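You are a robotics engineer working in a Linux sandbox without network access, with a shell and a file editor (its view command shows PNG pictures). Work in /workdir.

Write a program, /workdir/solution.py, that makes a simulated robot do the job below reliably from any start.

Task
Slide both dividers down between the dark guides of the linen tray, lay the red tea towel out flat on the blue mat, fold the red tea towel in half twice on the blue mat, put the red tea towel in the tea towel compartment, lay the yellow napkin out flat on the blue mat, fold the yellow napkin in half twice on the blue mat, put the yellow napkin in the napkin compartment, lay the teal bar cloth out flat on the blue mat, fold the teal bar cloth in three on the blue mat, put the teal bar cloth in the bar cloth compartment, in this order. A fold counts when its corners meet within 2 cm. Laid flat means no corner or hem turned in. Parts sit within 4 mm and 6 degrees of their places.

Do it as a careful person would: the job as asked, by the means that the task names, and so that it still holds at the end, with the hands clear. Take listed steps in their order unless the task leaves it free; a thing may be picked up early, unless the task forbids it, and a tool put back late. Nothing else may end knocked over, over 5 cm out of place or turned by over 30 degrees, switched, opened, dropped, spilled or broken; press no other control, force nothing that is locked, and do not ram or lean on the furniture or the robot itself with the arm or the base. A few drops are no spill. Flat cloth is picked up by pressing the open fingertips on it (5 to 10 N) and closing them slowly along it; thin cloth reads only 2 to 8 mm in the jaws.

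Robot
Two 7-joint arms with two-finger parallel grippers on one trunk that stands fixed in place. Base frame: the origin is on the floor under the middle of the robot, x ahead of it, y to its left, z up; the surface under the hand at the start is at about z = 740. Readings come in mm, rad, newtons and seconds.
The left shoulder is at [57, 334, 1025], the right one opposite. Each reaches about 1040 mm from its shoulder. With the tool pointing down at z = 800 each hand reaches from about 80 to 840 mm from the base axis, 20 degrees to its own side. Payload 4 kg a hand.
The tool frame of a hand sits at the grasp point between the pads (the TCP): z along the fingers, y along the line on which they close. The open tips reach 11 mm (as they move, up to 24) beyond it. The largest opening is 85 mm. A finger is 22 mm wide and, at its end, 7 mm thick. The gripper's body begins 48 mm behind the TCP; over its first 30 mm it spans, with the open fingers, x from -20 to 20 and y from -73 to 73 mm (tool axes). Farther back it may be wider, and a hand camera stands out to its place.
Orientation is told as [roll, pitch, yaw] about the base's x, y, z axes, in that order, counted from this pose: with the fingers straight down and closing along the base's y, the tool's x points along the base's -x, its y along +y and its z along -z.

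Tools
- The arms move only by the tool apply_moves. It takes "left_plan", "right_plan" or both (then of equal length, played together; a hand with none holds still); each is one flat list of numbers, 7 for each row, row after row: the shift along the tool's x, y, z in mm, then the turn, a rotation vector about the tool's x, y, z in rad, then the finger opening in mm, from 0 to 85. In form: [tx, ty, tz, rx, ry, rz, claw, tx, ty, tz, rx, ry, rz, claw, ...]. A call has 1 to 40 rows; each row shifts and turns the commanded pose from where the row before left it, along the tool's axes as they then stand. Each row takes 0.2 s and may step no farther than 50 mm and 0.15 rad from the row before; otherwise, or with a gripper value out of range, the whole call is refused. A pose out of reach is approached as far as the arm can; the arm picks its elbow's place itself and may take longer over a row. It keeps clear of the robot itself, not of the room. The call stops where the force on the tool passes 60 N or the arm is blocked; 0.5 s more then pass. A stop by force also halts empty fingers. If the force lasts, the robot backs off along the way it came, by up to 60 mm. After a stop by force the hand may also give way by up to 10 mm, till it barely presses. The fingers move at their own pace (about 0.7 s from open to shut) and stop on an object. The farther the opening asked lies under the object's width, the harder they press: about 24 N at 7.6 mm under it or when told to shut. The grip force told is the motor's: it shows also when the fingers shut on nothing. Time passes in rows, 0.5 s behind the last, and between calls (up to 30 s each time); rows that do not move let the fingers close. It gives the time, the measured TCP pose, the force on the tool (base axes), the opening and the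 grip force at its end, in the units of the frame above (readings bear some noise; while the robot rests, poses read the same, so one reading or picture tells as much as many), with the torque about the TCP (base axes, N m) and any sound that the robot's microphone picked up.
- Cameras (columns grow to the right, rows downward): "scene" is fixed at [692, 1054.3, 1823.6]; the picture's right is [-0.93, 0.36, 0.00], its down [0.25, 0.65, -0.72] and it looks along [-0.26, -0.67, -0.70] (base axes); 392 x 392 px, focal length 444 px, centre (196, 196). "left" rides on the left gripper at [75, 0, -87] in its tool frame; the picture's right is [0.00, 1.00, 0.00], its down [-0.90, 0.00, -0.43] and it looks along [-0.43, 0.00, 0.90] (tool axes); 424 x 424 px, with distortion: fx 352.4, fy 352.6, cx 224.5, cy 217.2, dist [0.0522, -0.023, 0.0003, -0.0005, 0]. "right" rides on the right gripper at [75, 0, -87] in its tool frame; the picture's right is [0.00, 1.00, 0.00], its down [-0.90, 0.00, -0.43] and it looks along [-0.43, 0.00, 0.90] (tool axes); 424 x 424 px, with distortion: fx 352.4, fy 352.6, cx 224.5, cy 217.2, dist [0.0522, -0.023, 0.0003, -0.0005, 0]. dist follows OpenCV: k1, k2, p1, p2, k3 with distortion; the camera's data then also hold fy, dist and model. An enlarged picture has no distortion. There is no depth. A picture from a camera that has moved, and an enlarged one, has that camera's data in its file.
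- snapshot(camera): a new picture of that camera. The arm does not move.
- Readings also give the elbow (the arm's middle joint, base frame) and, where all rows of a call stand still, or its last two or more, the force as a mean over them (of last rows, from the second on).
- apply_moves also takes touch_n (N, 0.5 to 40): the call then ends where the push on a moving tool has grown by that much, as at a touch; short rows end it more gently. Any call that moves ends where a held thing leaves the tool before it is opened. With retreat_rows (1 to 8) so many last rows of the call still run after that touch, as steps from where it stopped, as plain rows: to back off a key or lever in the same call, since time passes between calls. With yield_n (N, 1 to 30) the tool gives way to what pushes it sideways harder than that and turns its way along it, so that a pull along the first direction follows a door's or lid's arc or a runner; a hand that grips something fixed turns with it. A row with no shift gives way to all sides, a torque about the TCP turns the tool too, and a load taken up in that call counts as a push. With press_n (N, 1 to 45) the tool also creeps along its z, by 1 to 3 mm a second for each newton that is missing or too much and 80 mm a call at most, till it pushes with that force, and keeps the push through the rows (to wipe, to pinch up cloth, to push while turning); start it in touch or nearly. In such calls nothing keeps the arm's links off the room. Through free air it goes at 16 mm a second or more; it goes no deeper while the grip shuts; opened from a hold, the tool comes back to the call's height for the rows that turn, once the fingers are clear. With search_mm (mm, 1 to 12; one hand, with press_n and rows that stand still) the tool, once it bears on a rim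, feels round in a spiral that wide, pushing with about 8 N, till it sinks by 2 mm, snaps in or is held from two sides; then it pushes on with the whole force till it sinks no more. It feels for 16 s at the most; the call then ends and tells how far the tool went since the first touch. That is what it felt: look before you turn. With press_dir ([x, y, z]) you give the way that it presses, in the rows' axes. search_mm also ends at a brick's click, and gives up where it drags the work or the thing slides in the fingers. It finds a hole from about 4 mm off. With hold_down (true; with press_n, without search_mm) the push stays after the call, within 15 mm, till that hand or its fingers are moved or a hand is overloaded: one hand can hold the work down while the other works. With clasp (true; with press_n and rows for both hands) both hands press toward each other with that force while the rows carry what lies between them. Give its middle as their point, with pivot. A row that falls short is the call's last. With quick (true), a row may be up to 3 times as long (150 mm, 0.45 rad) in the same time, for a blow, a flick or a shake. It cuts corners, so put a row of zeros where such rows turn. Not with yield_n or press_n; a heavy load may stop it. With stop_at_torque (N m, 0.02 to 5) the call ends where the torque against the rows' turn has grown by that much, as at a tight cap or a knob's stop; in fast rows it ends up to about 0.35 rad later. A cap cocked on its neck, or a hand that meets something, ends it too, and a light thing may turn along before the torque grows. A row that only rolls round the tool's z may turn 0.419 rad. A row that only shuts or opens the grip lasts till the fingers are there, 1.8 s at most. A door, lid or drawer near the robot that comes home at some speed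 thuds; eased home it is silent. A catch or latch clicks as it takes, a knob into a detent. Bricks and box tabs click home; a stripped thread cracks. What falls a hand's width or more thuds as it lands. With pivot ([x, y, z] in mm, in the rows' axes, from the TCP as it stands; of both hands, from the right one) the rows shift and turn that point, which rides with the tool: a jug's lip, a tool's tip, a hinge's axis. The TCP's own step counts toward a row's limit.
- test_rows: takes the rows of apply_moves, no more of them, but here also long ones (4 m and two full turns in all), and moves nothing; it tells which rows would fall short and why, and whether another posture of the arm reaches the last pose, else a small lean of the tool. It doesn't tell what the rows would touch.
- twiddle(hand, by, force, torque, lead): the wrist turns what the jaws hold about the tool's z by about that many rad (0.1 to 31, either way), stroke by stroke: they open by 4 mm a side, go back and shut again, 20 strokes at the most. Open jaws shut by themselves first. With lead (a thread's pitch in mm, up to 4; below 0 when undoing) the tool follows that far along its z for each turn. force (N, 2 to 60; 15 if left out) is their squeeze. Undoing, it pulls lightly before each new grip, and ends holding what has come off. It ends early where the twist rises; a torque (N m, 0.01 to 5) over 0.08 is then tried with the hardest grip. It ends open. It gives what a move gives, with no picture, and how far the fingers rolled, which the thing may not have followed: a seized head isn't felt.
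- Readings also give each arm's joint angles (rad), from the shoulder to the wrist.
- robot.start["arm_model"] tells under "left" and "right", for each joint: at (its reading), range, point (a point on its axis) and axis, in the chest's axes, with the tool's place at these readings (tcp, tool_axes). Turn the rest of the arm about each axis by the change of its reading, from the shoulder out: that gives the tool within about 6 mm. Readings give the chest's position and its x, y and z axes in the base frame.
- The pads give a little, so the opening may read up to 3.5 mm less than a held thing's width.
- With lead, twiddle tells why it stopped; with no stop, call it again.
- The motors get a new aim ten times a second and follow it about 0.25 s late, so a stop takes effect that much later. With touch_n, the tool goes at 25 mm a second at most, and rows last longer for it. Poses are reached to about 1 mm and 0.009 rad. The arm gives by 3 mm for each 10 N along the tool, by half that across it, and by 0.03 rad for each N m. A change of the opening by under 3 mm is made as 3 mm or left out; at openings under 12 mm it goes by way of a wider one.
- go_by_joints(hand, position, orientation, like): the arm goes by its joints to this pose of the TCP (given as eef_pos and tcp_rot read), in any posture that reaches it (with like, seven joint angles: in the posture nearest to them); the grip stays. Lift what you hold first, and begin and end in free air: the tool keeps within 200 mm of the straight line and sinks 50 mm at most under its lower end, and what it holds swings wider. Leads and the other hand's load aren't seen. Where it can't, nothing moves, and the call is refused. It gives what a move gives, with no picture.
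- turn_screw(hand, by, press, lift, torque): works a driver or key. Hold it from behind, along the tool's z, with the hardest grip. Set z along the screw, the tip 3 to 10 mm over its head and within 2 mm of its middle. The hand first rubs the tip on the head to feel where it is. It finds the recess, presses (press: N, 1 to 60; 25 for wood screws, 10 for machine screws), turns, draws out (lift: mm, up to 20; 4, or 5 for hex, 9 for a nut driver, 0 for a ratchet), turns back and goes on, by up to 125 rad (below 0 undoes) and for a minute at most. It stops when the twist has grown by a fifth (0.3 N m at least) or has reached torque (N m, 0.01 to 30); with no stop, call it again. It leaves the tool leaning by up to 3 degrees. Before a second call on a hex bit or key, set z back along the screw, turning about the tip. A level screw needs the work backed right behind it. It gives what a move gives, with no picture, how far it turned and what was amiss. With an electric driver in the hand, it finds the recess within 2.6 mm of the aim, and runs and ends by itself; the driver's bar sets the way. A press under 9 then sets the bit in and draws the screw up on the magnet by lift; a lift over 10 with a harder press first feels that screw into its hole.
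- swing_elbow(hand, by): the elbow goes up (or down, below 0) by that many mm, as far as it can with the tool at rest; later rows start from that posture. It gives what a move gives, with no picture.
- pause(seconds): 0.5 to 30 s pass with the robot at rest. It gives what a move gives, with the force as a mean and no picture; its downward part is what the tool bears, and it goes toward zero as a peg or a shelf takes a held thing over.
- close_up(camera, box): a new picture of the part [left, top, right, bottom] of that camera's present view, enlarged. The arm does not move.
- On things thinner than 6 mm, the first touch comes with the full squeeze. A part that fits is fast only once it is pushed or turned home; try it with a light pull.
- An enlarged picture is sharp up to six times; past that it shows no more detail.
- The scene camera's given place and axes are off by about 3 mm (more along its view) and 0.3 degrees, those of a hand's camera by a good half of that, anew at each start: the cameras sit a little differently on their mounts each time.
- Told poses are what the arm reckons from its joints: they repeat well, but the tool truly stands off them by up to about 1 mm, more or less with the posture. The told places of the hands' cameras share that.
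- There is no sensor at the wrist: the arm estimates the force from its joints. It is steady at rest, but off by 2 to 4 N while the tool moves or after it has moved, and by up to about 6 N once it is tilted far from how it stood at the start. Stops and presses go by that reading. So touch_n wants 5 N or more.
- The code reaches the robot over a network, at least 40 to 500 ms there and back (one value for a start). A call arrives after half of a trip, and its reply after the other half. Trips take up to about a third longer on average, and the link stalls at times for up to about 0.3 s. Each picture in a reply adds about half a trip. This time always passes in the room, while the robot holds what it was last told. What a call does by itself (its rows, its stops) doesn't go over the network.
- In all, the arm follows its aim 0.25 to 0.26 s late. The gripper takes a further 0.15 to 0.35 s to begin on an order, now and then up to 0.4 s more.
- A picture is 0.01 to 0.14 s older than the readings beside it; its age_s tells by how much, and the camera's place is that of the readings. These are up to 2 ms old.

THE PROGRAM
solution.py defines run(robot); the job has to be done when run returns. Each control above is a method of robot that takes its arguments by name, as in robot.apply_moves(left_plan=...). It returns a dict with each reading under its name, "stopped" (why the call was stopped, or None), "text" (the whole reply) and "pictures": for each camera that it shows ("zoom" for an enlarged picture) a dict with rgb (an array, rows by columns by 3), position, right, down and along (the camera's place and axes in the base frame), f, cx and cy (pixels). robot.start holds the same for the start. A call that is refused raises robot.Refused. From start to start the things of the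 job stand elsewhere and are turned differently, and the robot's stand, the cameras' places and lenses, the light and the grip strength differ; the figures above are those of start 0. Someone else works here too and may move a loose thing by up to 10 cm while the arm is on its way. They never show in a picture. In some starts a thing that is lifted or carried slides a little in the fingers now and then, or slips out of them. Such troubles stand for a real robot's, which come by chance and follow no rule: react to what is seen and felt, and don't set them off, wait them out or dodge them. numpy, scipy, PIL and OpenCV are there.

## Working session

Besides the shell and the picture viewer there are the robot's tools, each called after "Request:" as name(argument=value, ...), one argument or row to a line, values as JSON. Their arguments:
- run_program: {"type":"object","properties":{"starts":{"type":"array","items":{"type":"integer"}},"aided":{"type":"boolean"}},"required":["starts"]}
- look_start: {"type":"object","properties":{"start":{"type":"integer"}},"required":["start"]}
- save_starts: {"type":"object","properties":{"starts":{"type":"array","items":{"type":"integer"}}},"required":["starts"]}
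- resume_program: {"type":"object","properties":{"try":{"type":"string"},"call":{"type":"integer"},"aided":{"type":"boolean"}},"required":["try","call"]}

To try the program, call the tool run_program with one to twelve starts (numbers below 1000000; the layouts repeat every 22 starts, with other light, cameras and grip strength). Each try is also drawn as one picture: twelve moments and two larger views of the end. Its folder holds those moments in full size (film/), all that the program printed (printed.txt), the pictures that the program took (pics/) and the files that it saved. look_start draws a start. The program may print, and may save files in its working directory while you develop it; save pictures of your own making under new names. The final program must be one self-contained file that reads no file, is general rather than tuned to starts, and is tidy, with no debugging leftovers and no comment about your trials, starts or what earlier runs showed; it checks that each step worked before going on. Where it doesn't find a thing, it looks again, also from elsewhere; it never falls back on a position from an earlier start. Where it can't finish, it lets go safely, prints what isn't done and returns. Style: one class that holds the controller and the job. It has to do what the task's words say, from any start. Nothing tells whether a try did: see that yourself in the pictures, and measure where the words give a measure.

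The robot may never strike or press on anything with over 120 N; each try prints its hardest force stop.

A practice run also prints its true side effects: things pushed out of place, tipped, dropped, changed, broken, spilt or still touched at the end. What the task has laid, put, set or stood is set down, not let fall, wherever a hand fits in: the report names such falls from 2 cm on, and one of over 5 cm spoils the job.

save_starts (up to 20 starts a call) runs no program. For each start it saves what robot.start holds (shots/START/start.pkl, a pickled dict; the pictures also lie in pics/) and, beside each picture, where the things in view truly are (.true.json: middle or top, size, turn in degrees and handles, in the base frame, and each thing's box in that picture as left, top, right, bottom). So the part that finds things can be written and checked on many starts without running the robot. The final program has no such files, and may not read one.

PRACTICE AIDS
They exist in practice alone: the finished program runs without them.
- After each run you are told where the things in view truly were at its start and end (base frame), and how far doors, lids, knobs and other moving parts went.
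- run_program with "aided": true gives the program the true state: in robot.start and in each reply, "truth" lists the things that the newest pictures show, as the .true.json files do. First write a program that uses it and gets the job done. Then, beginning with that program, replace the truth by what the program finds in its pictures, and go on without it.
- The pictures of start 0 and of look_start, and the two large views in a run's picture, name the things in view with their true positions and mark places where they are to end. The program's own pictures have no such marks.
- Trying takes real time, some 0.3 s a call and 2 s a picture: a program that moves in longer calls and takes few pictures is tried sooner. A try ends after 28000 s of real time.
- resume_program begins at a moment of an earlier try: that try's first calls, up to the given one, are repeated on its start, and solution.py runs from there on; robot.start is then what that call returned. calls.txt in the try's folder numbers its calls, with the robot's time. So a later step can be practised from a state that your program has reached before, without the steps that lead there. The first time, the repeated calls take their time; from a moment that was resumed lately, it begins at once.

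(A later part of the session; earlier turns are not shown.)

```bash
cd /workdir; cat dev/layers2.py; python3 dev/layers2.py '074_*' 2; python3 dev/layers2.py '074_*' 1
```

```text
import sys, re, glob, ast, numpy as np
for f in sorted(sum([glob.glob(f'/workdir/runs/{g}/log.txt') for g in sys.argv[1].split(',')], [])):
    order = None; on = False
    for l in open(f):
        m = re.search(r'(RES stage \w+ (\w+)|RES put|RES ends|PK \d+ (\w+ \w+)) .*?(\([\d.]+, [\d.]+, \[\[.*?\]\]\))', l)
        if not m or 'teal' in l: continue
        op, top, P = ast.literal_eval(m[4]); P = np.array(P, float)
        if m[2] == '0':
            far, left = P[:, 0] > P[:, 0].mean(), P[:, 1] > P[:, 1].mean()
            order = [np.flatnonzero((far == a) & (left == b))[0] for a, b in ((1, 0), (0, 0), (0, 1), (1, 1))]
        if m[2] == sys.argv[2]:
            on = True; base = P[order].copy(); print(f.split('/')[-2][-3:], l.split()[-28:][0][:0], 'red' if ' red ' in l else 'yellow')
            if sys.argv[2] == '2': base[:] = base[0]
        if on:
            print('   %-18s' % (m[3] or m[1][4:]), ' '.join('(%3d,%4d,%3d)' % (*(q - b)[:2], q[2] - 742) for q, b in zip(P[order], base)))
            if m[2] not in (None, sys.argv[2]) or 'put' in m[1]: on = False
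121  yellow
   stage yellow 2     (  0,   0,  1) ( -3,  -7,  1) ( -5,   6,  3) ( -6,   5,  4)
   scoop lift         (-13,  -6,  1) (-16, -13,  1) (-19,  -1,  3) ( -7,  -5,  3)
   carry in           (-21,   2,  8) (-19,  -9, 11) (-21,   4, 14) ( -8,   0, 20)
   carry end          ( 28,-331, 22) ( 31,-342, 27) ( 32,-329, 37) ( 46,-329, 47)
   put                ( 25,-333,  9) ( 29,-346,  7) ( 31,-337, 11) ( 41,-340, 11)
123  yellow
   stage yellow 2     (  0,   0,  1) ( -1,   3,  2) (  7,  -3,  3) ( -2,  10,  3)
   scoop lift         (-10,  -1,  1) (-11,   2,  2) (  0,  -5,  2) ( -8,  10,  3)
   carry in           (-23,  10,  3) (-21,  12,  4) ( -9,   4, 15) (-13,  20, 10)
   carry end          ( 56,-343,  7) ( 70,-328,  7) ( 46,-328, 34) ( 42,-313, 25)
   put                ( 49,-344,  9) ( 48,-327, 11) ( 48,-334, 35) ( 44,-317, 34)
124  red
   stage red 2        (  0,   0,  1) ( -4,  -5,  3) ( -2, -11,  5) ( -2,  -8,  7)
124  red
   stage red 2        (  0,   0,  1) ( -4,  -5,  3) ( -1, -11,  5) ( -2,  -7,  7)
   scoop lift         (  2,  -7,  1) ( -2, -12,  3) (  0, -19,  4) (  0, -15,  6)
   carry in           (  0,  -6,  9) (  3, -11, 16) (  5, -15, 27) (  4, -11, 29)
   carry end          (226,-399, 39) (228,-395, 50) (231,-400, 58) (232,-393, 58)
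   put                (223,-414,  7) (228,-422,  9) (231,-427, 11) (230,-421, 13)
125  yellow
   stage yellow 2     (  0,   0,  1) ( -2,   2,  1) (  2,  -8,  1) ( -2,   1,  4)
   scoop lift         (-20,  15,  1) (-21,  17,  1) (-15,   6,  1) (-12,  17,  5)
   carry in           (-23,  23,  1) (-25,  25,  1) (-22,  15,  1) (-18,  26,  5)
   stage yellow none  (-23,  22,  1) (-26,  25,  1) (-24,  15,  1) (-20,  23,  5)
127  yellow
   stage yellow 2     (  0,   0,  1) ( -1,   4,  2) (  0,  -8,  1) ( -1,   3,  5)
   scoop lift         (-16,   2,  1) (-16,   4,  2) (-15,  -8,  1) ( -7,   9,  5)
   carry in           (-26,   9,  1) (-25,  11,  3) (-24,  -2,  4) (-13,  18,  8)
   carry end          ( 23,-314,  7) ( 30,-323, 12) ( 28,-333, 19) ( 40,-309, 27)
   put                ( 22,-314,  7) ( 27,-324,  8) ( 28,-334,  7) ( 40,-320, 11)
131  yellow
   stage yellow 2     (  0,   0,  1) ( -1,  -5,  2) (  3,  -9,  5) ( -9,  -5,  2)
   scoop lift         (-12,  -1,  1) (-12,  -5,  2) ( -3, -12,  4) (-11,  -7,  3)
   carry in           (-24,   6,  2) (-20,  -1,  8) (-11,  -5, 20) (-16,  -1, 16)
   carry end          ( 40,-340,  9) ( 49,-346, 14) ( 46,-341, 38) ( 40,-337, 35)
   put                ( 28,-343,  7) ( 37,-352,  7) ( 49,-352, 12) ( 44,-346, 12)
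131  yellow
   stage yellow 2     (  0,   0,  1) ( -2,   3,  2) (  1,  -8,  1) ( -3,   3,  6)
   scoop lift         ( -4,   2,  1) ( -6,   4,  1) ( -3,  -9,  1) ( -8,   3,  5)
   carry in           (-13,   6,  1) (-13,   8,  6) ( -9,  -5, 13) (-15,   9, 12)
   carry end          ( 44,-335, 18) ( 38,-321, 25) ( 42,-335, 34) ( 37,-322, 29)
   put                ( 46,-343,  7) ( 46,-342,  8) ( 48,-347,  8) ( 41,-334, 13)
120  red
   stage red 1        (  0,   0,  1) (  0,   0,  3) (  0,   0,  4) (  0,   0,  1)
   scoop lift         (  2,   2,  1) (  3,   3,  3) (-14,  -3,  4) (-15,  -3,  1)
   fold_end_over in   (  5,   3,  1) (  5,   4,  3) (-22, -18,  8) (-36, -22,  1)
   ends               (  5,   3,  1) (  5,   4,  3) (-21, -17,  8) (-36, -19,  2)
   fold_end_over end  (  5,   1,  1) (  6,   2,  3) ( 11,-403, 16) (-18,-391, 12)
   stage red none     (  5,   1,  1) (  6,   2,  3) (  7,-408,  4) (-18,-393,  2)
120  red
   stage red 1        (  0,   0,  2) (  0,   0,  4) (  0,   0,  4) (  0,   0,  1)
   scoop lift         (  9,  12,  2) ( 10,  11,  4) (  7,   9,  5) (  6,   9,  1)
   fold_end_over in   (  9,  12,  2) ( 10,  11,  4) (  2,  -2, 18) ( -4,  -1, 11)
   ends               (  9,  12,  2) ( 10,  11,  4) (  2,  -6, 25) ( -7, -10, 22)
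   fold_end_over end  (  8,   8,  2) (  8,   8,  4) (  1,-381, 37) (-10,-383, 38)
   stage red none     (  8,   8,  1) (  8,   8,  3) (  8,-407,  4) ( -5,-405,  5)
121  yellow
   stage yellow 1     (  0,   0,  3) (  0,   0,  4) (  0,   0,  2) (  0,   0,  3)
   scoop lift         (  4,  -1,  4) (  4,  -2,  5) (-16,  -4,  2) (-15,  -4,  2)
   fold_end_over in   (  5,  -2,  3) (  6,  -3,  5) (-25, -10,  4) (-27, -13,  6)
   ends               (  5,  -3,  3) (  6,  -4,  5) (-25,  -9,  6) (-27, -13,  7)
   fold_end_over end  (  5,  -3,  1) (  6,  -4,  2) (  7,-260, 17) (  1,-264, 31)
   stage yellow 2     (  4,  -3,  1) (  6,  -4,  1) (  5,-264,  3) (  2,-274,  4)
123  yellow
   stage yellow 1     (  0,   0,  1) (  0,   0,  1) (  0,   0,  2) (  0,   0,  1)
   scoop lift         (  3,  -2,  1) (  3,  -1,  1) (-11,  -3,  2) (-14,  -2,  1)
   fold_end_over in   (  3,  -2,  1) (  3,  -2,  1) (-13,  -8, 11) (-23,  -8,  4)
   ends               (  3,  -2,  1) (  3,  -2,  1) (-13,  -9, 13) (-25,  -7,  6)
   fold_end_over end  (  3,  -2,  1) (  3,  -2,  2) ( 10,-268, 33) ( -3,-250, 28)
   stage yellow 2     (  3,  -2,  1) (  3,  -2,  2) ( 11,-284,  3) ( -2,-261,  3)
124  red
   stage red 1        (  0,   0,  1) (  0,   0,  3) (  0,   0,  2) (  0,   0,  1)
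   scoop lift         ( 11,  12,  1) ( 11,  12,  3) ( -4,   9,  2) ( -3,   8,  1)
   fold_end_over in   ( 11,  12,  1) ( 11,  12,  3) (-10,   2, 15) (-13,   0,  9)
   ends               ( 11,  12,  1) ( 11,  12,  3) (-10, -10, 29) (-11,   1, 11)
   fold_end_over end  ( 12,  11,  1) ( 12,  11,  3) ( 11,-393, 36) (  7,-367, 42)
   stage red 2        ( 12,  11,  1) ( 12,  11,  3) ( 13,-412,  5) ( 11,-408,  7)
125  yellow
   stage yellow 1     (  0,   0,  1) (  0,   0,  1) (  0,   0,  1) (  0,   0,  1)
   scoop lift         (  7,  -4,  1) (  6,  -4,  1) (-20,  -6,  2) (-20,  -5,  1)
   fold_end_over in   (  7,  -5,  1) (  6,  -4,  1) (-24, -10,  9) (-25, -10,  1)
   ends               (  7,  -5,  1) (  6,  -4,  1) (-23, -10, 12) (-26, -10,  5)
   fold_end_over end  (  6,  -5,  1) (  7,  -5,  1) ( 11,-279, 30) (  6,-266, 26)
   stage yellow 2     (  6,  -5,  1) (  7,  -5,  1) ( 10,-290,  1) (  5,-275,  4)
127  yellow
   stage yellow 1     (  0,   0,  1) (  0,   0,  4) (  0,   0,  1) (  0,   0,  1)
   scoop lift         (  3,  -3,  1) (  3,  -4,  3) (-23,  -5,  1) (-22,  -4,  1)
   fold_end_over in   (  3,  -4,  1) (  3,  -5,  3) (-26,  -8,  4) (-28,  -8,  1)
   ends               (  3,  -4,  1) (  3,  -5,  3) (-26,  -7,  7) (-29,  -7,  3)
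   fold_end_over end  (  3,  -4,  1) (  5,  -4,  4) (  1,-271, 36) ( -1,-260, 30)
   stage yellow 2     (  3,  -4,  1) (  5,  -4,  2) (  3,-292,  1) ( -3,-274,  5)
129  yellow
   stage yellow 1     (  0,   0,  1) (  0,   0,  1) (  0,   0,  1) (  0,   0,  1)
   scoop lift         (  8,   4,  1) ( 14,  -2,  1) ( -7,  -2,  1) (-14,  -4,  1)
   fold_end_over in   (  9,   4,  1) ( 14,  -2,  1) (-17, -34,  1) (-21, -34,  1)
   ends               (  9,   4,  1) ( 14,  -2,  1) (-17, -32,  2) (-19, -30,  1)
   fold_end_over end  (  8,   1,  1) ( 12,  -4,  1) ( 27,-253,  8) (-34, -97,  1)
   stage yellow none  (  8,   2,  1) ( 12,  -3,  1) ( 35,-254,  2) (-33, -88,  1)
129  yellow
   stage yellow 1     (  0,   0,  1) (  0,   0,  1) (  0,   0,  4) (  0,   0,  1)
   scoop lift         ( 14,   5,  1) ( 15,   6,  1) ( -2,   2,  5) ( -6,   4,  1)
   fold_end_over in   ( 14,   6,  1) ( 14,   7,  1) ( -1, -16,  8) (-15, -16,  9)
   ends               ( 14,   6,  1) ( 14,   7,  1) (  1, -18, 12) ( -7,  -9,  3)
   fold_end_over end  ( 14,   4,  1) ( 15,   5,  1) (  7,-249, 24) ( -7,-247, 28)
   stage yellow none  ( 14,   4,  1) ( 15,   5,  1) (  8,-259,  2) ( -6,-252,  2)
130  red
   stage red 1        (  0,   0,  1) (  0,   0,  2) (  0,   0,  2) (  0,   0,  1)
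   scoop lift         (  6,   3,  1) (  6,   3,  2) (-12,  -2,  3) (-15,  -1,  1)
   fold_end_over in   (  6,   3,  1) (  6,   3,  2) (-22, -29, 13) (-33, -21, 11)
   ends               (  6,   3,  1) (  6,   3,  2) (-18, -23, 10) (-27, -13,  6)
   fold_end_over end  (  6,   3,  1) (  6,   3,  2) (  4,-238,  8) (-17,-380,  7)
   stage red none     (  6,   3,  1) (  6,   3,  2) (  4,-238,  7) (-19,-376,  2)
131  yellow
   stage yellow 1     (  0,   0,  1) (  0,   0,  1) (  0,   0,  1) (  0,   0,  1)
   scoop lift         (  4,   0,  1) (  5,   1,  2) ( -9,  -1,  2) (-19,  -3,  1)
   fold_end_over in   (  5,   0,  1) (  6,   1,  2) ( -9,  -2,  6) (-26,  -7,  7)
   ends               (  5,   0,  1) (  6,   1,  2) (-10,   0, 12) (-25,  -7, 12)
   fold_end_over end  (  5,   0,  1) (  6,   1,  2) (  6,-253, 35) ( -9,-262, 40)
   stage yellow 2     (  5,   0,  1) (  5,   1,  2) ( 10,-277,  5) ( -9,-281,  2)
131  yellow
   stage yellow 1     (  0,   0,  1) (  0,   0,  3) (  0,   0,  4) (  0,   0,  1)
   scoop lift         (  3,  -2,  1) (  3,  -3,  3) (-18,  -5,  3) (-17,  -4,  1)
   fold_end_over in   (  3,  -2,  1) (  3,  -3,  3) (-23, -12, 11) (-22,  -9,  1)
   ends               (  3,  -2,  1) (  3,  -3,  3) (-22, -11, 16) (-23,  -9,  1)
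   fold_end_over end  (  3,  -4,  1) (  3,  -4,  3) (  8,-278, 30) (  3,-264, 25)
   stage yellow 2     (  3,  -4,  1) (  3,  -4,  2) (  7,-288,  1) (  1,-272,  6)
```

```bash
cd /workdir; for n in 125 129 122 124; do echo "== $n"; awk '/> lift_in_half/{on=1} /> look_at_mat/{on=0} on' runs/074_start$n/log.txt | cut -c1-230 | grep -v '^$' | grep -E 'press_n|pinched|lift_in_half|left the|giveup|give_up|stop' ; done
```

```text
== 125
[202   362  606] > lift_in_half [[ 275.31  119.09]
[206   374  633]     . apply 13 {'press_n': 10} l[413 105 767] w1.9 F[2.  0.  9.7] j[ 0.7  0.7  0.2  2.  -0.3  0.5 -1.9] r[ 421 -138  768] w1.9 F[-0.4  0.3  9.4] j[ 0.7  0.7  0.3  2.  -0.4  0.5 -1.7]
[207   375  636] RES pinched [1.90, 1.90]
[453   799 1876] > lift_in_half [[ 280.27 -134.97]
[457   813 1906]     . apply 13 {'press_n': 10} l[419 120 767] w6.8 F[ 0.3 -0.5  9.6] j[ 0.8  0.7  0.4  2.  -0.5  0.6 -1.6] r[ 417 -124  768] w6.8 F[-1.4 -0.1 10.1] j[ 0.9  0.7  0.6  2.  -0.7  0.6 -1.5]
[458   815 1909]     . apply 1  l[418 120 797] w0.0 F[ 1.  -0.6 -0.3] j[ 0.8  0.6  0.5  2.  -0.5  0.6 -1.7] r[ 416 -126  798] w1.6 F[-0.4  0.7 -0.1] j[ 1.   0.7  0.6  2.  -0.6  0.7 -1.5] stopped in row 1 (left hand): the held thin
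[458   815 1909] RES pinched [0.00, 1.60]
[464   829 1940]     . apply 15 {'press_n': 10} l[420 120 767] w4.1 F[ 1.1 -0.5  9.8] j[ 0.8  0.7  0.4  2.  -0.5  0.6 -1.6]
[465   830 1943] RES pinched [1.90, 1.60]
== 129
[270   463  968] > lift_in_half [[222.89 175.07]
[274   478 1005]     . apply 13 {'press_n': 10} l[360 166 767] w2.0 F[-0.5  2.1  9.8] j[ 0.5  0.6  0.   2.2 -0.   0.3 -2.1] r[370 -78 767] w7.3 F[ 1.  -1.   9.5] j[ 0.5  0.7 -0.3  2.   0.4  0.5 -2.6]
[275   480 1009]     . apply 1  l[360 166 797] w2.0 F[ 0.6  1.5 -0.2] j[ 0.5  0.5  0.   2.2 -0.   0.4 -2.1] r[370 -78 797] w0.0 F[ 1.3 -1.   1. ] j[ 0.5  0.6 -0.3  2.   0.3  0.6 -2.5] stopped in row 1 (right hand): the held thing 
[275   480 1009] RES pinched [2.00, 0.00]
[281   490 1045]     . apply 15 {'press_n': 10} r[371 -77 767] w2.0 F[ 1.5 -0.4 11.9] j[ 0.5  0.7 -0.3  2.   0.3  0.5 -2.5]
[282   491 1050] RES pinched [2.00, 2.00]
[430   807 1797] > lift_in_half [[238.24 180.67]
[434   822 1818]     . apply 13 {'press_n': 10} l[375 172 767] w2.0 F[-0.5  1.7  9.6] j[ 0.3  0.6 -0.2  2.2  0.3  0.4 -2.4] r[379 -69 767] w2.0 F[ 1.3 -1.1 10. ] j[ 0.5  0.7 -0.3  2.   0.4  0.5 -2.6]
[435   822 1820] RES pinched [2.00, 2.00]
== 122
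[417  1004 2134] > lift_in_half [[ 275.29  221.95]
[421  1021 2162]     . apply 13 {'press_n': 10} l[410 209 768] w2.9 F[ 0.8  0.7 10.2] j[ 0.2  0.6 -0.2  2.1  0.3  0.4 -2.2] r[ 412 -175  768] w5.5 F[ 1.3 -1.5  8.7] j[ 0.4  0.6  0.1  2.1 -0.1  0.4 -1.9]
[422  1023 2166] RES pinched [2.90, 2.40]
== 124
[230   510  984] > lift_in_half [[ 286.35 -303.29]
[234   524 1012]     . apply 13 {'press_n': 10} l[429  96 767] w2.7 F[1.6 0.4 9.3] j[ 0.6  0.7  0.1  1.9 -0.1  0.5 -2. ] r[ 426 -289  768] w2.7 F[-1.2 -2.7  9.9] j[ 0.2  0.6  0.1  2.1 -0.2  0.4 -1.5]
[235   524 1015] RES pinched [2.70, 2.70]
[409   831 1878] > lift_in_half [[ 275.32  119.64]
[413   845 1909]     . apply 13 {'press_n': 10} l[411 109 767] w1.5 F[-0.9 -2.1 10.3] j[ 0.4  0.7 -0.3  2.   0.3  0.5 -2.5] r[ 417 -134  768] w2.3 F[-0.1 -1.3  9.4] j[ 0.5  0.7  0.1  2.  -0.1  0.5 -2. ]
[414   846 1912] RES pinched [1.50, 1.90]
```

```bash
cd /workdir; for n in 121 127; do echo "== $n"; awk '/> do_cloth/{exit} 1' runs/074_start$n/log.txt | grep -v '    \. ' | grep -v tray_has_moved | cut -c1-210; done
```

```text
== 121
[  2    25   13] > find_mat
[ 20    50   38] > tray_at [ 525.6  -384.63]
[ 24    60   45] < tray_at [ 525.08 -409.82  764.     -0.      0.      0.  ]
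[ 35    81   62] > fit_divider 60.50
[ 43    91   71] > dividers_in <pic> [673.49 -46.  ]
[ 43    91   72] < dividers_in [[675.71 -32.6  766.     1.49   0.     0.  ], [726.02 -35.04 766.     1.49   0.     0.  ]]
[ 43    91   72] > take_divider right [675.71 -32.6  766.     1.49   0.     0.  ] [675.71 -32.6  768.    -1.66   0.    -0.  ]
[ 49   105   83] < take_divider False
[ 56   114   92] > dividers_in <pic> [675.71 -32.6 ]
[ 56   114   93] < dividers_in [[693.59 -35.47 763.46   1.56  -0.01   1.44], [727.87 -36.08 766.     1.49   0.     0.  ]]
[ 56   114   93] > take_divider right [727.87 -36.08 766.     1.49   0.     0.  ] [727.87 -36.08 768.    -4.79  -0.02  -0.2 ]
[ 62   126  104] < take_divider True
[ 62   126  104] > slide_in [0, -0.20] [ 585.58 -409.84  768.  ] -4.71
[ 78   147  126] > is_seated [ 585.58 -409.84  768.  ] -4.71
[ 84   160  136] < is_seated True
[ 84   160  136] < slide_in True
[ 84   160  136] > fit_divider -120.50
[ 92   167  144] > dividers_in <pic> [696.4  -54.68]
[ 92   167  144] < dividers_in [[694.47 -35.84 763.29   1.56  -0.     1.48]]
[ 92   167  144] > take_divider right [694.47 -35.84 763.29   1.56  -0.     1.48] [695.25 -35.84 756.32  -1.58  -0.09  -0.  ]
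[ 98   181  156] < take_divider True
[ 98   181  156] > turn_on_edge right 0 [440.06 -60.   762.  ]
[105   201  178] < turn_on_edge [70.00, 0.00]
[105   201  178] > stand_divider left [70.00, 0.00] [440.06 -60.   762.  ] 1.57
[111   214  190] < stand_divider True
[118   222  199] > dividers_in <pic> [440.06 -60.  ]
[118   222  200] < dividers_in [[440.82 -59.65 762.     1.57   0.     0.  ]]
[118   222  200] > take_divider right [440.82 -59.65 762.     1.57   0.     0.  ] [440.82 -59.65 764.    -1.57   0.    -0.  ]
[124   236  210] < take_divider True
[139   263  239] RES fallen {'name': 'bamboo divider', 'centre': [411.0, -407.0, 788.0], 'size': [277.0, 6.0, 40.0], 'yaw': -93.0, 'tilt': 172, 'foot_top_z': [748.0, 828.0]}
[139   263  239] RES found [] true [ 411.   -407.    788.     -1.62   -0.27    1.57]
[139   263  239] > take_divider right [ 411.   -407.    788.     -1.62   -0.27    1.57] [ 410.87 -409.4   781.33   -4.76    0.01    0.27]
[146   277  250] < take_divider False
[147   277  251] > tray_at [ 530.64 -383.59]
[151   286  257] < tray_at [ 525.41 -409.6   764.      6.28    0.      0.  ]
[162   305  274] RES fallen {'name': 'bamboo divider', 'centre': [411.0, -407.0, 788.0], 'size': [277.0, 6.0, 40.0], 'yaw': -93.0, 'tilt': 172, 'foot_top_z': [748.0, 828.0]}
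[162   305  274] RES found [] true [ 411.   -407.    788.     -1.62   -0.27    1.57]
[162   305  274] > take_divider right [ 411.   -407.    788.     -1.62   -0.27    1.57] [ 410.87 -409.4   781.33   -4.76    0.01    0.27]
[169   319  287] < take_divider False
[176   327  299] > dividers_in <pic> [ 411. -407.]
[176   327  299] < dividers_in []
[197   364  338] RES stuck a divider is not to be seen
[197   364  338] > give_up_hold
== 127
[  2    24   13] > find_mat
[ 20    52   39] > tray_at [ 514.3  -505.51]
[ 24    63   46] < tray_at [ 525.84 -510.27  764.      6.28    0.      0.  ]
[ 35    82   62] > fit_divider 60.50
[ 43    93   71] > dividers_in <pic> [364.72 -27.93]
[ 43    93   71] < dividers_in []
[ 51   103   80] > dividers_in <pic> [ 766.31 -184.36]
[ 51   103   81] < dividers_in [[ 762.8  -201.79  766.      1.4     0.      0.  ], [ 714.14 -190.81  766.      1.4     0.      0.  ]]
[ 51   103   81] > take_divider right [ 714.14 -190.81  766.      1.4     0.      0.  ] [ 714.14 -190.81  768.     -1.74    0.     -0.  ]
[ 57   117   91] < take_divider False
[ 64   126  100] > dividers_in <pic> [ 714.14 -190.81]
[ 64   126  100] < dividers_in [[ 669.71 -182.81  744.28    1.43    0.01    1.36], [ 765.36 -200.82  766.      1.4     0.      0.  ]]
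[ 64   126  100] > take_divider right [ 765.36 -200.82  766.      1.4     0.      0.  ] [ 765.36 -200.82  768.     -4.88   -0.03   -0.2 ]
[ 70   139  109] < take_divider True
[ 70   139  109] > slide_in [0, -0.20] [ 586.34 -510.35  768.  ] -4.71
[ 71   142  112] < slide_in False
[ 71   142  112] > stand_divider right [0, -0.20] [440.57 -60.   762.  ] -4.71
[ 77   153  121] < stand_divider True
[ 84   161  130] > dividers_in <pic> [440.57 -60.  ]
[ 84   161  130] < dividers_in [[442.42 -58.97 762.     1.57   0.     0.  ], [ 669.7  -184.3   743.4     1.43   -0.01    1.64]]
[ 84   161  130] > take_divider right [442.42 -58.97 762.     1.57   0.     0.  ] [442.42 -58.97 764.    -1.57   0.     0.  ]
[ 90   176  141] < take_divider False
[ 91   176  141] > tray_at [ 514.1  -505.52]
[102   198  157] < tray_at [ 526.05 -510.8   764.      0.      0.      0.  ]
[109   207  167] > dividers_in <pic> [442.42 -58.97]
[109   207  168] < dividers_in [[427.4  -59.2  746.13   1.57   0.01   1.53], [ 669.57 -184.27  742.95    1.43   -0.01    1.64]]
[109   207  168] > take_divider left [427.4  -59.2  746.13   1.57   0.01   1.53] [427.75 -59.25 739.14   1.57  -0.04   0.01]
[115   222  181] < take_divider True
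[115   222  181] > turn_on_edge left 0 [440.57 -60.   762.  ]
[117   226  184] > give_up_hold [left, right]
[131   251  206] > dividers_in <pic> [440.57 -60.  ]
[131   251  206] < dividers_in [[455.87 -45.76 746.56   2.22   0.     1.57], [ 669.55 -184.29  743.35    1.43   -0.01    1.63]]
[131   251  206] > take_divider left [455.87 -45.76 746.56   2.22   0.     1.57] [455.86 -45.79 739.56   2.22   0.     0.  ]
[137   266  219] < take_divider True
[137   266  219] > turn_on_edge left 0 [440.57 -60.   762.  ]
[144   285  235] < turn_on_edge [70.00, 0.00]
[144   285  235] > stand_divider right [70.00, 0.00] [440.57 -60.   762.  ] -1.57
[150   298  251] < stand_divider True
[157   307  262] > dividers_in <pic> [440.57 -60.  ]
[157   307  263] < dividers_in [[441.96 -61.75 762.     1.57   0.     0.  ], [ 669.67 -184.16  742.91    1.43   -0.01    1.63]]
[157   307  263] > take_divider right [441.96 -61.75 762.     1.57   0.     0.  ] [441.96 -61.75 764.    -1.57   0.     0.  ]
[163   323  275] < take_divider True
[192   370  320] RES fallen {'name': 'bamboo divider', 'centre': [567.0, -493.0, 790.0], 'size': [277.0, 6.0, 40.0], 'yaw': -97.0, 'tilt': 9, 'foot_top_z': [748.0, 831.0]}
[192   370  320] RES found [] true [ 567.   -493.    790.     -1.69    0.16    0.  ]
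[192   370  320] > take_divider right [ 567.   -493.    790.     -1.69    0.16    0.  ] [ 567.   -493.    792.     -4.83   -0.02   -0.15]
[198   383  334] < take_divider True
[198   383  334] > slide_in [0, 0] [ 586.55 -510.79  768.  ] -4.71
[214   404  363] > is_seated [ 586.55 -510.79  768.  ] -4.71
[227   426  386] < is_seated False
[227   426  386] < slide_in False
[228   426  387] > tray_at [ 562.08 -527.06]
[246   462  416] < tray_at [ 524.9  -509.59  764.      0.      0.      0.  ]
[271   503  456] RES found [] true None
[278   512  465] > dividers_in <pic> [ 667.79 -195.89]
[278   512  466] < dividers_in [[ 669.88 -182.79  742.92    1.43   -0.      1.65]]
[278   512  466] > take_divider right [ 669.88 -182.79  742.92    1.43   -0.      1.65] [ 669.16 -182.68  735.95   -1.72    0.08   -0.01]
[286   528  478] < take_divider False
[293   538  489] > dividers_in <pic> [ 669.88 -182.79]
[293   538  490] < dividers_in [[ 671.55 -182.79  742.3     1.41   -0.01    1.58]]
[293   538  490] > take_divider right [ 671.55 -182.79  742.3     1.41   -0.01    1.58] [ 671.45 -182.72  735.3    -1.73    0.01   -0.01]
[300   555  507] < take_divider False
[307   564  525] > dividers_in <pic> [ 671.55 -182.79]
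[307   564  526] < dividers_in [[ 694.4  -185.38  744.24    1.4    -0.01    1.56]]
[307   564  526] > take_divider right [ 694.4  -185.38  744.24    1.4    -0.01    1.56] [ 694.55 -185.3   737.24   -1.74   -0.02   -0.01]
[314   580  537] < take_divider False
[321   589  547] > dividers_in <pic> [ 694.4  -185.38]
[321   589  548] < dividers_in [[ 717.35 -187.2   743.26    1.47   -0.      1.71]]
[321   589  548] > take_divider right [ 717.35 -187.2   743.26    1.47   -0.      1.71] [ 716.13 -187.05  736.35   -4.81    0.12   -0.22]
[325   598  556] < take_divider False
[326   598  557] > tray_at [ 514.22 -505.64]
[337   619  577] < tray_at [ 525.9  -510.99  764.     -0.      0.      0.  ]
[344   629  590] > dividers_in <pic> [ 717.35 -187.2 ]
[344   629  591] < dividers_in [[ 717.44 -187.34  742.59    1.47   -0.      1.69]]
[344   629  591] > take_divider right [ 717.44 -187.34  742.59    1.47   -0.      1.69] [ 716.34 -187.21  735.66   -4.81    0.1    -0.21]
[348   639  599] < take_divider False
[348   639  599] RES stuck a divider does not go between its guides
[348   639  599] > give_up_hold
```

```bash
cd /workdir; awk '/> do_cloth/{exit} 1' runs/074_start127/log.txt | grep -v tray_has_moved | sed -E 's/ j\[[^]]*\]//g' | awk -F'[][ ]+' '($2>=52 && $2<=57) || ($2>=85 && $2<=90) || ($2>=116 && $2<=118)|| ($2>=214 && $2<=227) || ($2>=279 && $2<=286) || ($2>=294 && $2<=300)' | cut -c1-250; sed -E 's/ j\[[^]]*\]//g' runs/074_start121/log.txt | awk -F'[][ ]+' '($2>=44 && $2<=49) || ($2>=140 && $2<=146)' | cut -c1-250; grep -i -E 'divider|rest' runs/074_start127/*.txt | grep -v log.txt | head -10 | cut -c1-300
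```

```text
[ 52   110   85]     . apply 23  l[ 399  399 1067] w26.0 F[-1.6 -1.   0.2] r[ 714 -191  902] w25.7 F[-0.2 -1.2 -0.4]
[ 54   112   87]     . apply 2  r[ 715 -190  824] w25.7 F[ 0.2 -1.4  1.9]
[ 55   114   88]     . apply 6 {'touch_n': 7} r[ 714 -191  791] w25.7 F[-0.2 -1.2 -0.1]
[ 56   116   89]     . apply 1  r[ 714 -192  791] w5.9 F[ 0.5 -1.2 -0.1]
[ 57   117   91]     . apply 4  r[ 714 -191  872] w0.0 F[-0.3 -0.1 -0.2] stopped in row 4 (right hand): the held thing left the tool; the commanded pose is now the measured one
[ 57   117   91] < take_divider False
[ 85   169  135]     . apply 24  l[ 399  400 1067] w26.4 F[-1.4 -0.3  0.6] r[442 -59 898] w26.0 F[-0.9 -1.  -0.9]
[ 87   170  137]     . apply 2  r[444 -59 819] w26.0 F[ 0.3  0.5 -0.6]
[ 88   172  138]     . apply 6 {'touch_n': 7} r[442 -59 788] w26.0 F[-1.3 -1.4 -1.3]
[ 89   174  139]     . apply 1  r[442 -59 788] w5.9 F[-1.8 -1.2 -1.4]
[ 90   176  141]     . apply 4  r[442 -58 872] w0.0 F[-1.1 -0.3  0.2] stopped in row 4 (right hand): the held thing left the tool; the commanded pose is now the measured one
[ 90   176  141] < take_divider False
[116   224  182]     . apply 1  r[ 401 -491 1065] w40.3 F[ 0.2  0.4 -1.5]
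[117   226  184]     . apply 15  l[432 -53 869] w18.9 F[-0.1  0.4 -0.5] stopped in row 6 (left hand): the held thing left the tool; the commanded pose is now the measured one
[117   226  184] > give_up_hold [left, right]
[118   227  185]     . apply 1  l[432 -53 869] w49.9 F[-0.1  0.4 -0.4]
[214   404  363]     . apply 2  r[ 587 -507  851] w26.0 F[-0.6  0.3 -1.7]
[214   404  363] > is_seated [ 586.55 -510.79  768.  ] -4.71
[215   406  366]     . apply 4  l[ 399  401 1066] w26.4 F[-0.8 -0.8  0.1] r[ 586 -421  857] w0.0 F[-0.2 -0.3 -1.7]
[216   409  369]     . apply 11 {'touch_n': 8} r[ 586 -421  812] w0.0 F[-0.6  1.   0.3] stopped in row 11 (right hand): the force on the tool changed by as much as was asked; the commanded pose now lies on the row's line, as far along as the tool got
[217   410  370]     . apply 2  r[ 587 -421  862] w0.0 F[ 0.6 -0.6 -1.4]
[218   412  372]     . apply 6  l[ 399  401 1066] w26.4 F[-0.9 -0.8  0.1] r[ 587 -572  861] w0.0 F[-0.1  0.7  0.2] right hand out of reach, approached as far as the arm can: row 5 (row 5: joint 1 at its end (1 is at the shoulder); short by 29.0 mm an
[219   413  373]     . apply 1  l[ 399  401 1066] w26.4 F[-0.9 -0.7  0. ] r[ 587 -573  861] w0.0 F[ 1.3  1.8 -1.6] right hand out of reach, approached as far as the arm can: row 1 (row 1: joint 1 at its end (1 is at the shoulder); short by 28.0 mm an
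[220   414  374]     . apply 1  l[ 399  401 1085] w26.4 F[-1.3 -0.8  0.7] r[ 588 -571  882] w0.0 F[ 1.3  1.1 -1.2]
[221   416  377]     . apply 3  l[ 400  520 1086] w26.4 F[-1.9 -0.1 -0.9]
[222   417  377]     . apply 3  r[ 588 -571  882] w0.0 F[ 1.   1.  -0.8] right hand out of reach, approached as far as the arm can: row 1 (row 1: joint 1 at its end (1 is at the shoulder); short by 42.0 mm and 0.017 rad)
[223   420  380]     . apply 7  l[ 399  400 1066] w26.4 F[-1.6 -0.3  2.3] r[ 400 -490 1066] w0.0 F[ 1.   0.2 -0.6]
[224   422  383]     . apply 8  l[ 399  400 1066] w26.4 F[-0.9 -0.5  2. ] r[ 556 -582  897] w0.0 F[-0.2  0.2  1.3] right hand out of reach, approached as far as the arm can: row 6 (row 6: joint 1 at its end (1 is at the shoulder); short by 8.0 mm and
[225   423  384]     . apply 2  l[ 399  400 1066] w26.4 F[-1.1 -0.4  1.8] r[ 558 -581  894] w0.0 F[-0.3 -0.5  1. ] right hand out of reach, approached as far as the arm can: row 1 (row 1: joint 1 at its end (1 is at the shoulder); short by 23.0 mm an
[226   425  385]     . apply 20 {'touch_n': 8} r[ 562 -582  886] w0.0 F[ 0.2  0.1 -0.6] right hand out of reach, approached as far as the arm can: row 3 (row 3: joint 1 at its end (1 is at the shoulder); short by 5.0 mm and 0.0 rad)
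[227   426  386]     . apply 2  r[ 562 -581  911] w0.0 F[ 1.  -0.1 -0.9] right hand out of reach, approached as far as the arm can: row 2 (row 2: joint 1 at its end (1 is at the shoulder); short by 25.0 mm and 0.0 rad)
[227   426  386] < is_seated False
[227   426  386] < slide_in False
[279   519  471]     . apply 23  l[ 399  400 1064] w56.4 F[-0.7  0.6 -0.9] r[ 671 -183  871] w56.1 F[ 0.6  0.1 -1.4]
[281   521  473]     . apply 2  r[ 671 -183  791] w56.1 F[ 0.3 -0.5 -0.7]
[282   523  474]     . apply 6 {'touch_n': 7} r[ 671 -182  768] w56.1 F[-0.4  0.5  1.4] stopped in row 6 (right hand): the force on the tool changed by as much as was asked; the commanded pose now lies on the row's line, as far along as the tool got
[283   524  475]     . apply 1  r[ 671 -182  770] w56.1 F[-0.4 -0.4 -1.9]
[284   526  476]     . apply 1  r[ 671 -182  771] w0.0 F[ 0.2 -0.1 -1.2]
[285   527  477]     . apply 1  r[ 671 -182  771] w56.4 F[-0.1 -0.1 -1.4]
[286   528  478]     . apply 2  r[ 671 -183  831] w56.4 F[ 0.5  0.5 -1. ]
[286   528  478] < take_divider False
[294   546  495]     . apply 23  l[ 401  400 1066] w56.4 F[-1.5  0.2  0.7] r[ 672 -183  870] w56.4 F[-0.1  0.  -0.7]
[296   548  497]     . apply 2  r[ 672 -182  789] w56.4 F[-0.3  0.9 -0.3]
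[297   550  499]     . apply 5 {'touch_n': 7} r[ 673 -184  765] w56.7 F[-0.4 -1.9  5.7]
[298   552  501]     . apply 1  r[ 674 -183  770] w0.0 F[-0.6 -0.8 12.5]
[299   554  505]     . apply 1  r[ 674 -183  769] w56.4 F[-0.6  0.2  0.5]
[300   555  507]     . apply 2  r[ 672 -184  821] w56.4 F[-0.4  0.1 -0.7]
[300   555  507] < take_divider False
[ 44    98   76]     . apply 23  l[ 398  409 1065] w25.5 F[-2.3  3.4 -3.7] r[676 -32 902] w25.9 F[ 1.2 -2.4 -0.6]
[ 46   100   78]     . apply 2  r[675 -34 823] w25.9 F[ 1.9 -1.3 -1.5]
[ 47   102   79]     . apply 6 {'touch_n': 7} r[676 -33 792] w25.9 F[ 2.8 -0.9  0.3]
[ 48   104   80]     . apply 1  r[676 -32 792] w5.9 F[ 2.5 -1.5  0. ]
[ 49   105   83]     . apply 4  r[675 -32 871] w0.0 F[ 1.2 -1.1 -1.9] stopped in row 4 (right hand): the held thing left the tool; the commanded pose is now the measured one
[ 49   105   83] < take_divider False
[ 49   105   83] > tray_has_moved
[140   269  243]     . apply 25  l[ 401  410 1068] w55.9 F[-2.3  1.3 -3.4] r[ 411 -403  915] w56.2 F[ 0.9 -1.   0.7]
[142   271  245]     . apply 2  r[ 410 -403  835] w56.2 F[ 0.3 -0.5  1.5]
[143   273  246]     . apply 6 {'touch_n': 7} r[ 411 -403  805] w56.2 F[ 1.1 -1.8 -0.6]
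[144   274  248]     . apply 1  r[ 411 -403  805] w5.9 F[ 0.9 -1.6 -0.2]
[145   276  249]     . apply 1  r[ 411 -403  805] w57.0 F[ 1.  -1.6 -0.7]
[146   277  250]     . apply 2  r[ 411 -403  864] w56.2 F[ 1.  -2.   0.2]
[146   277  250] < take_divider False
```

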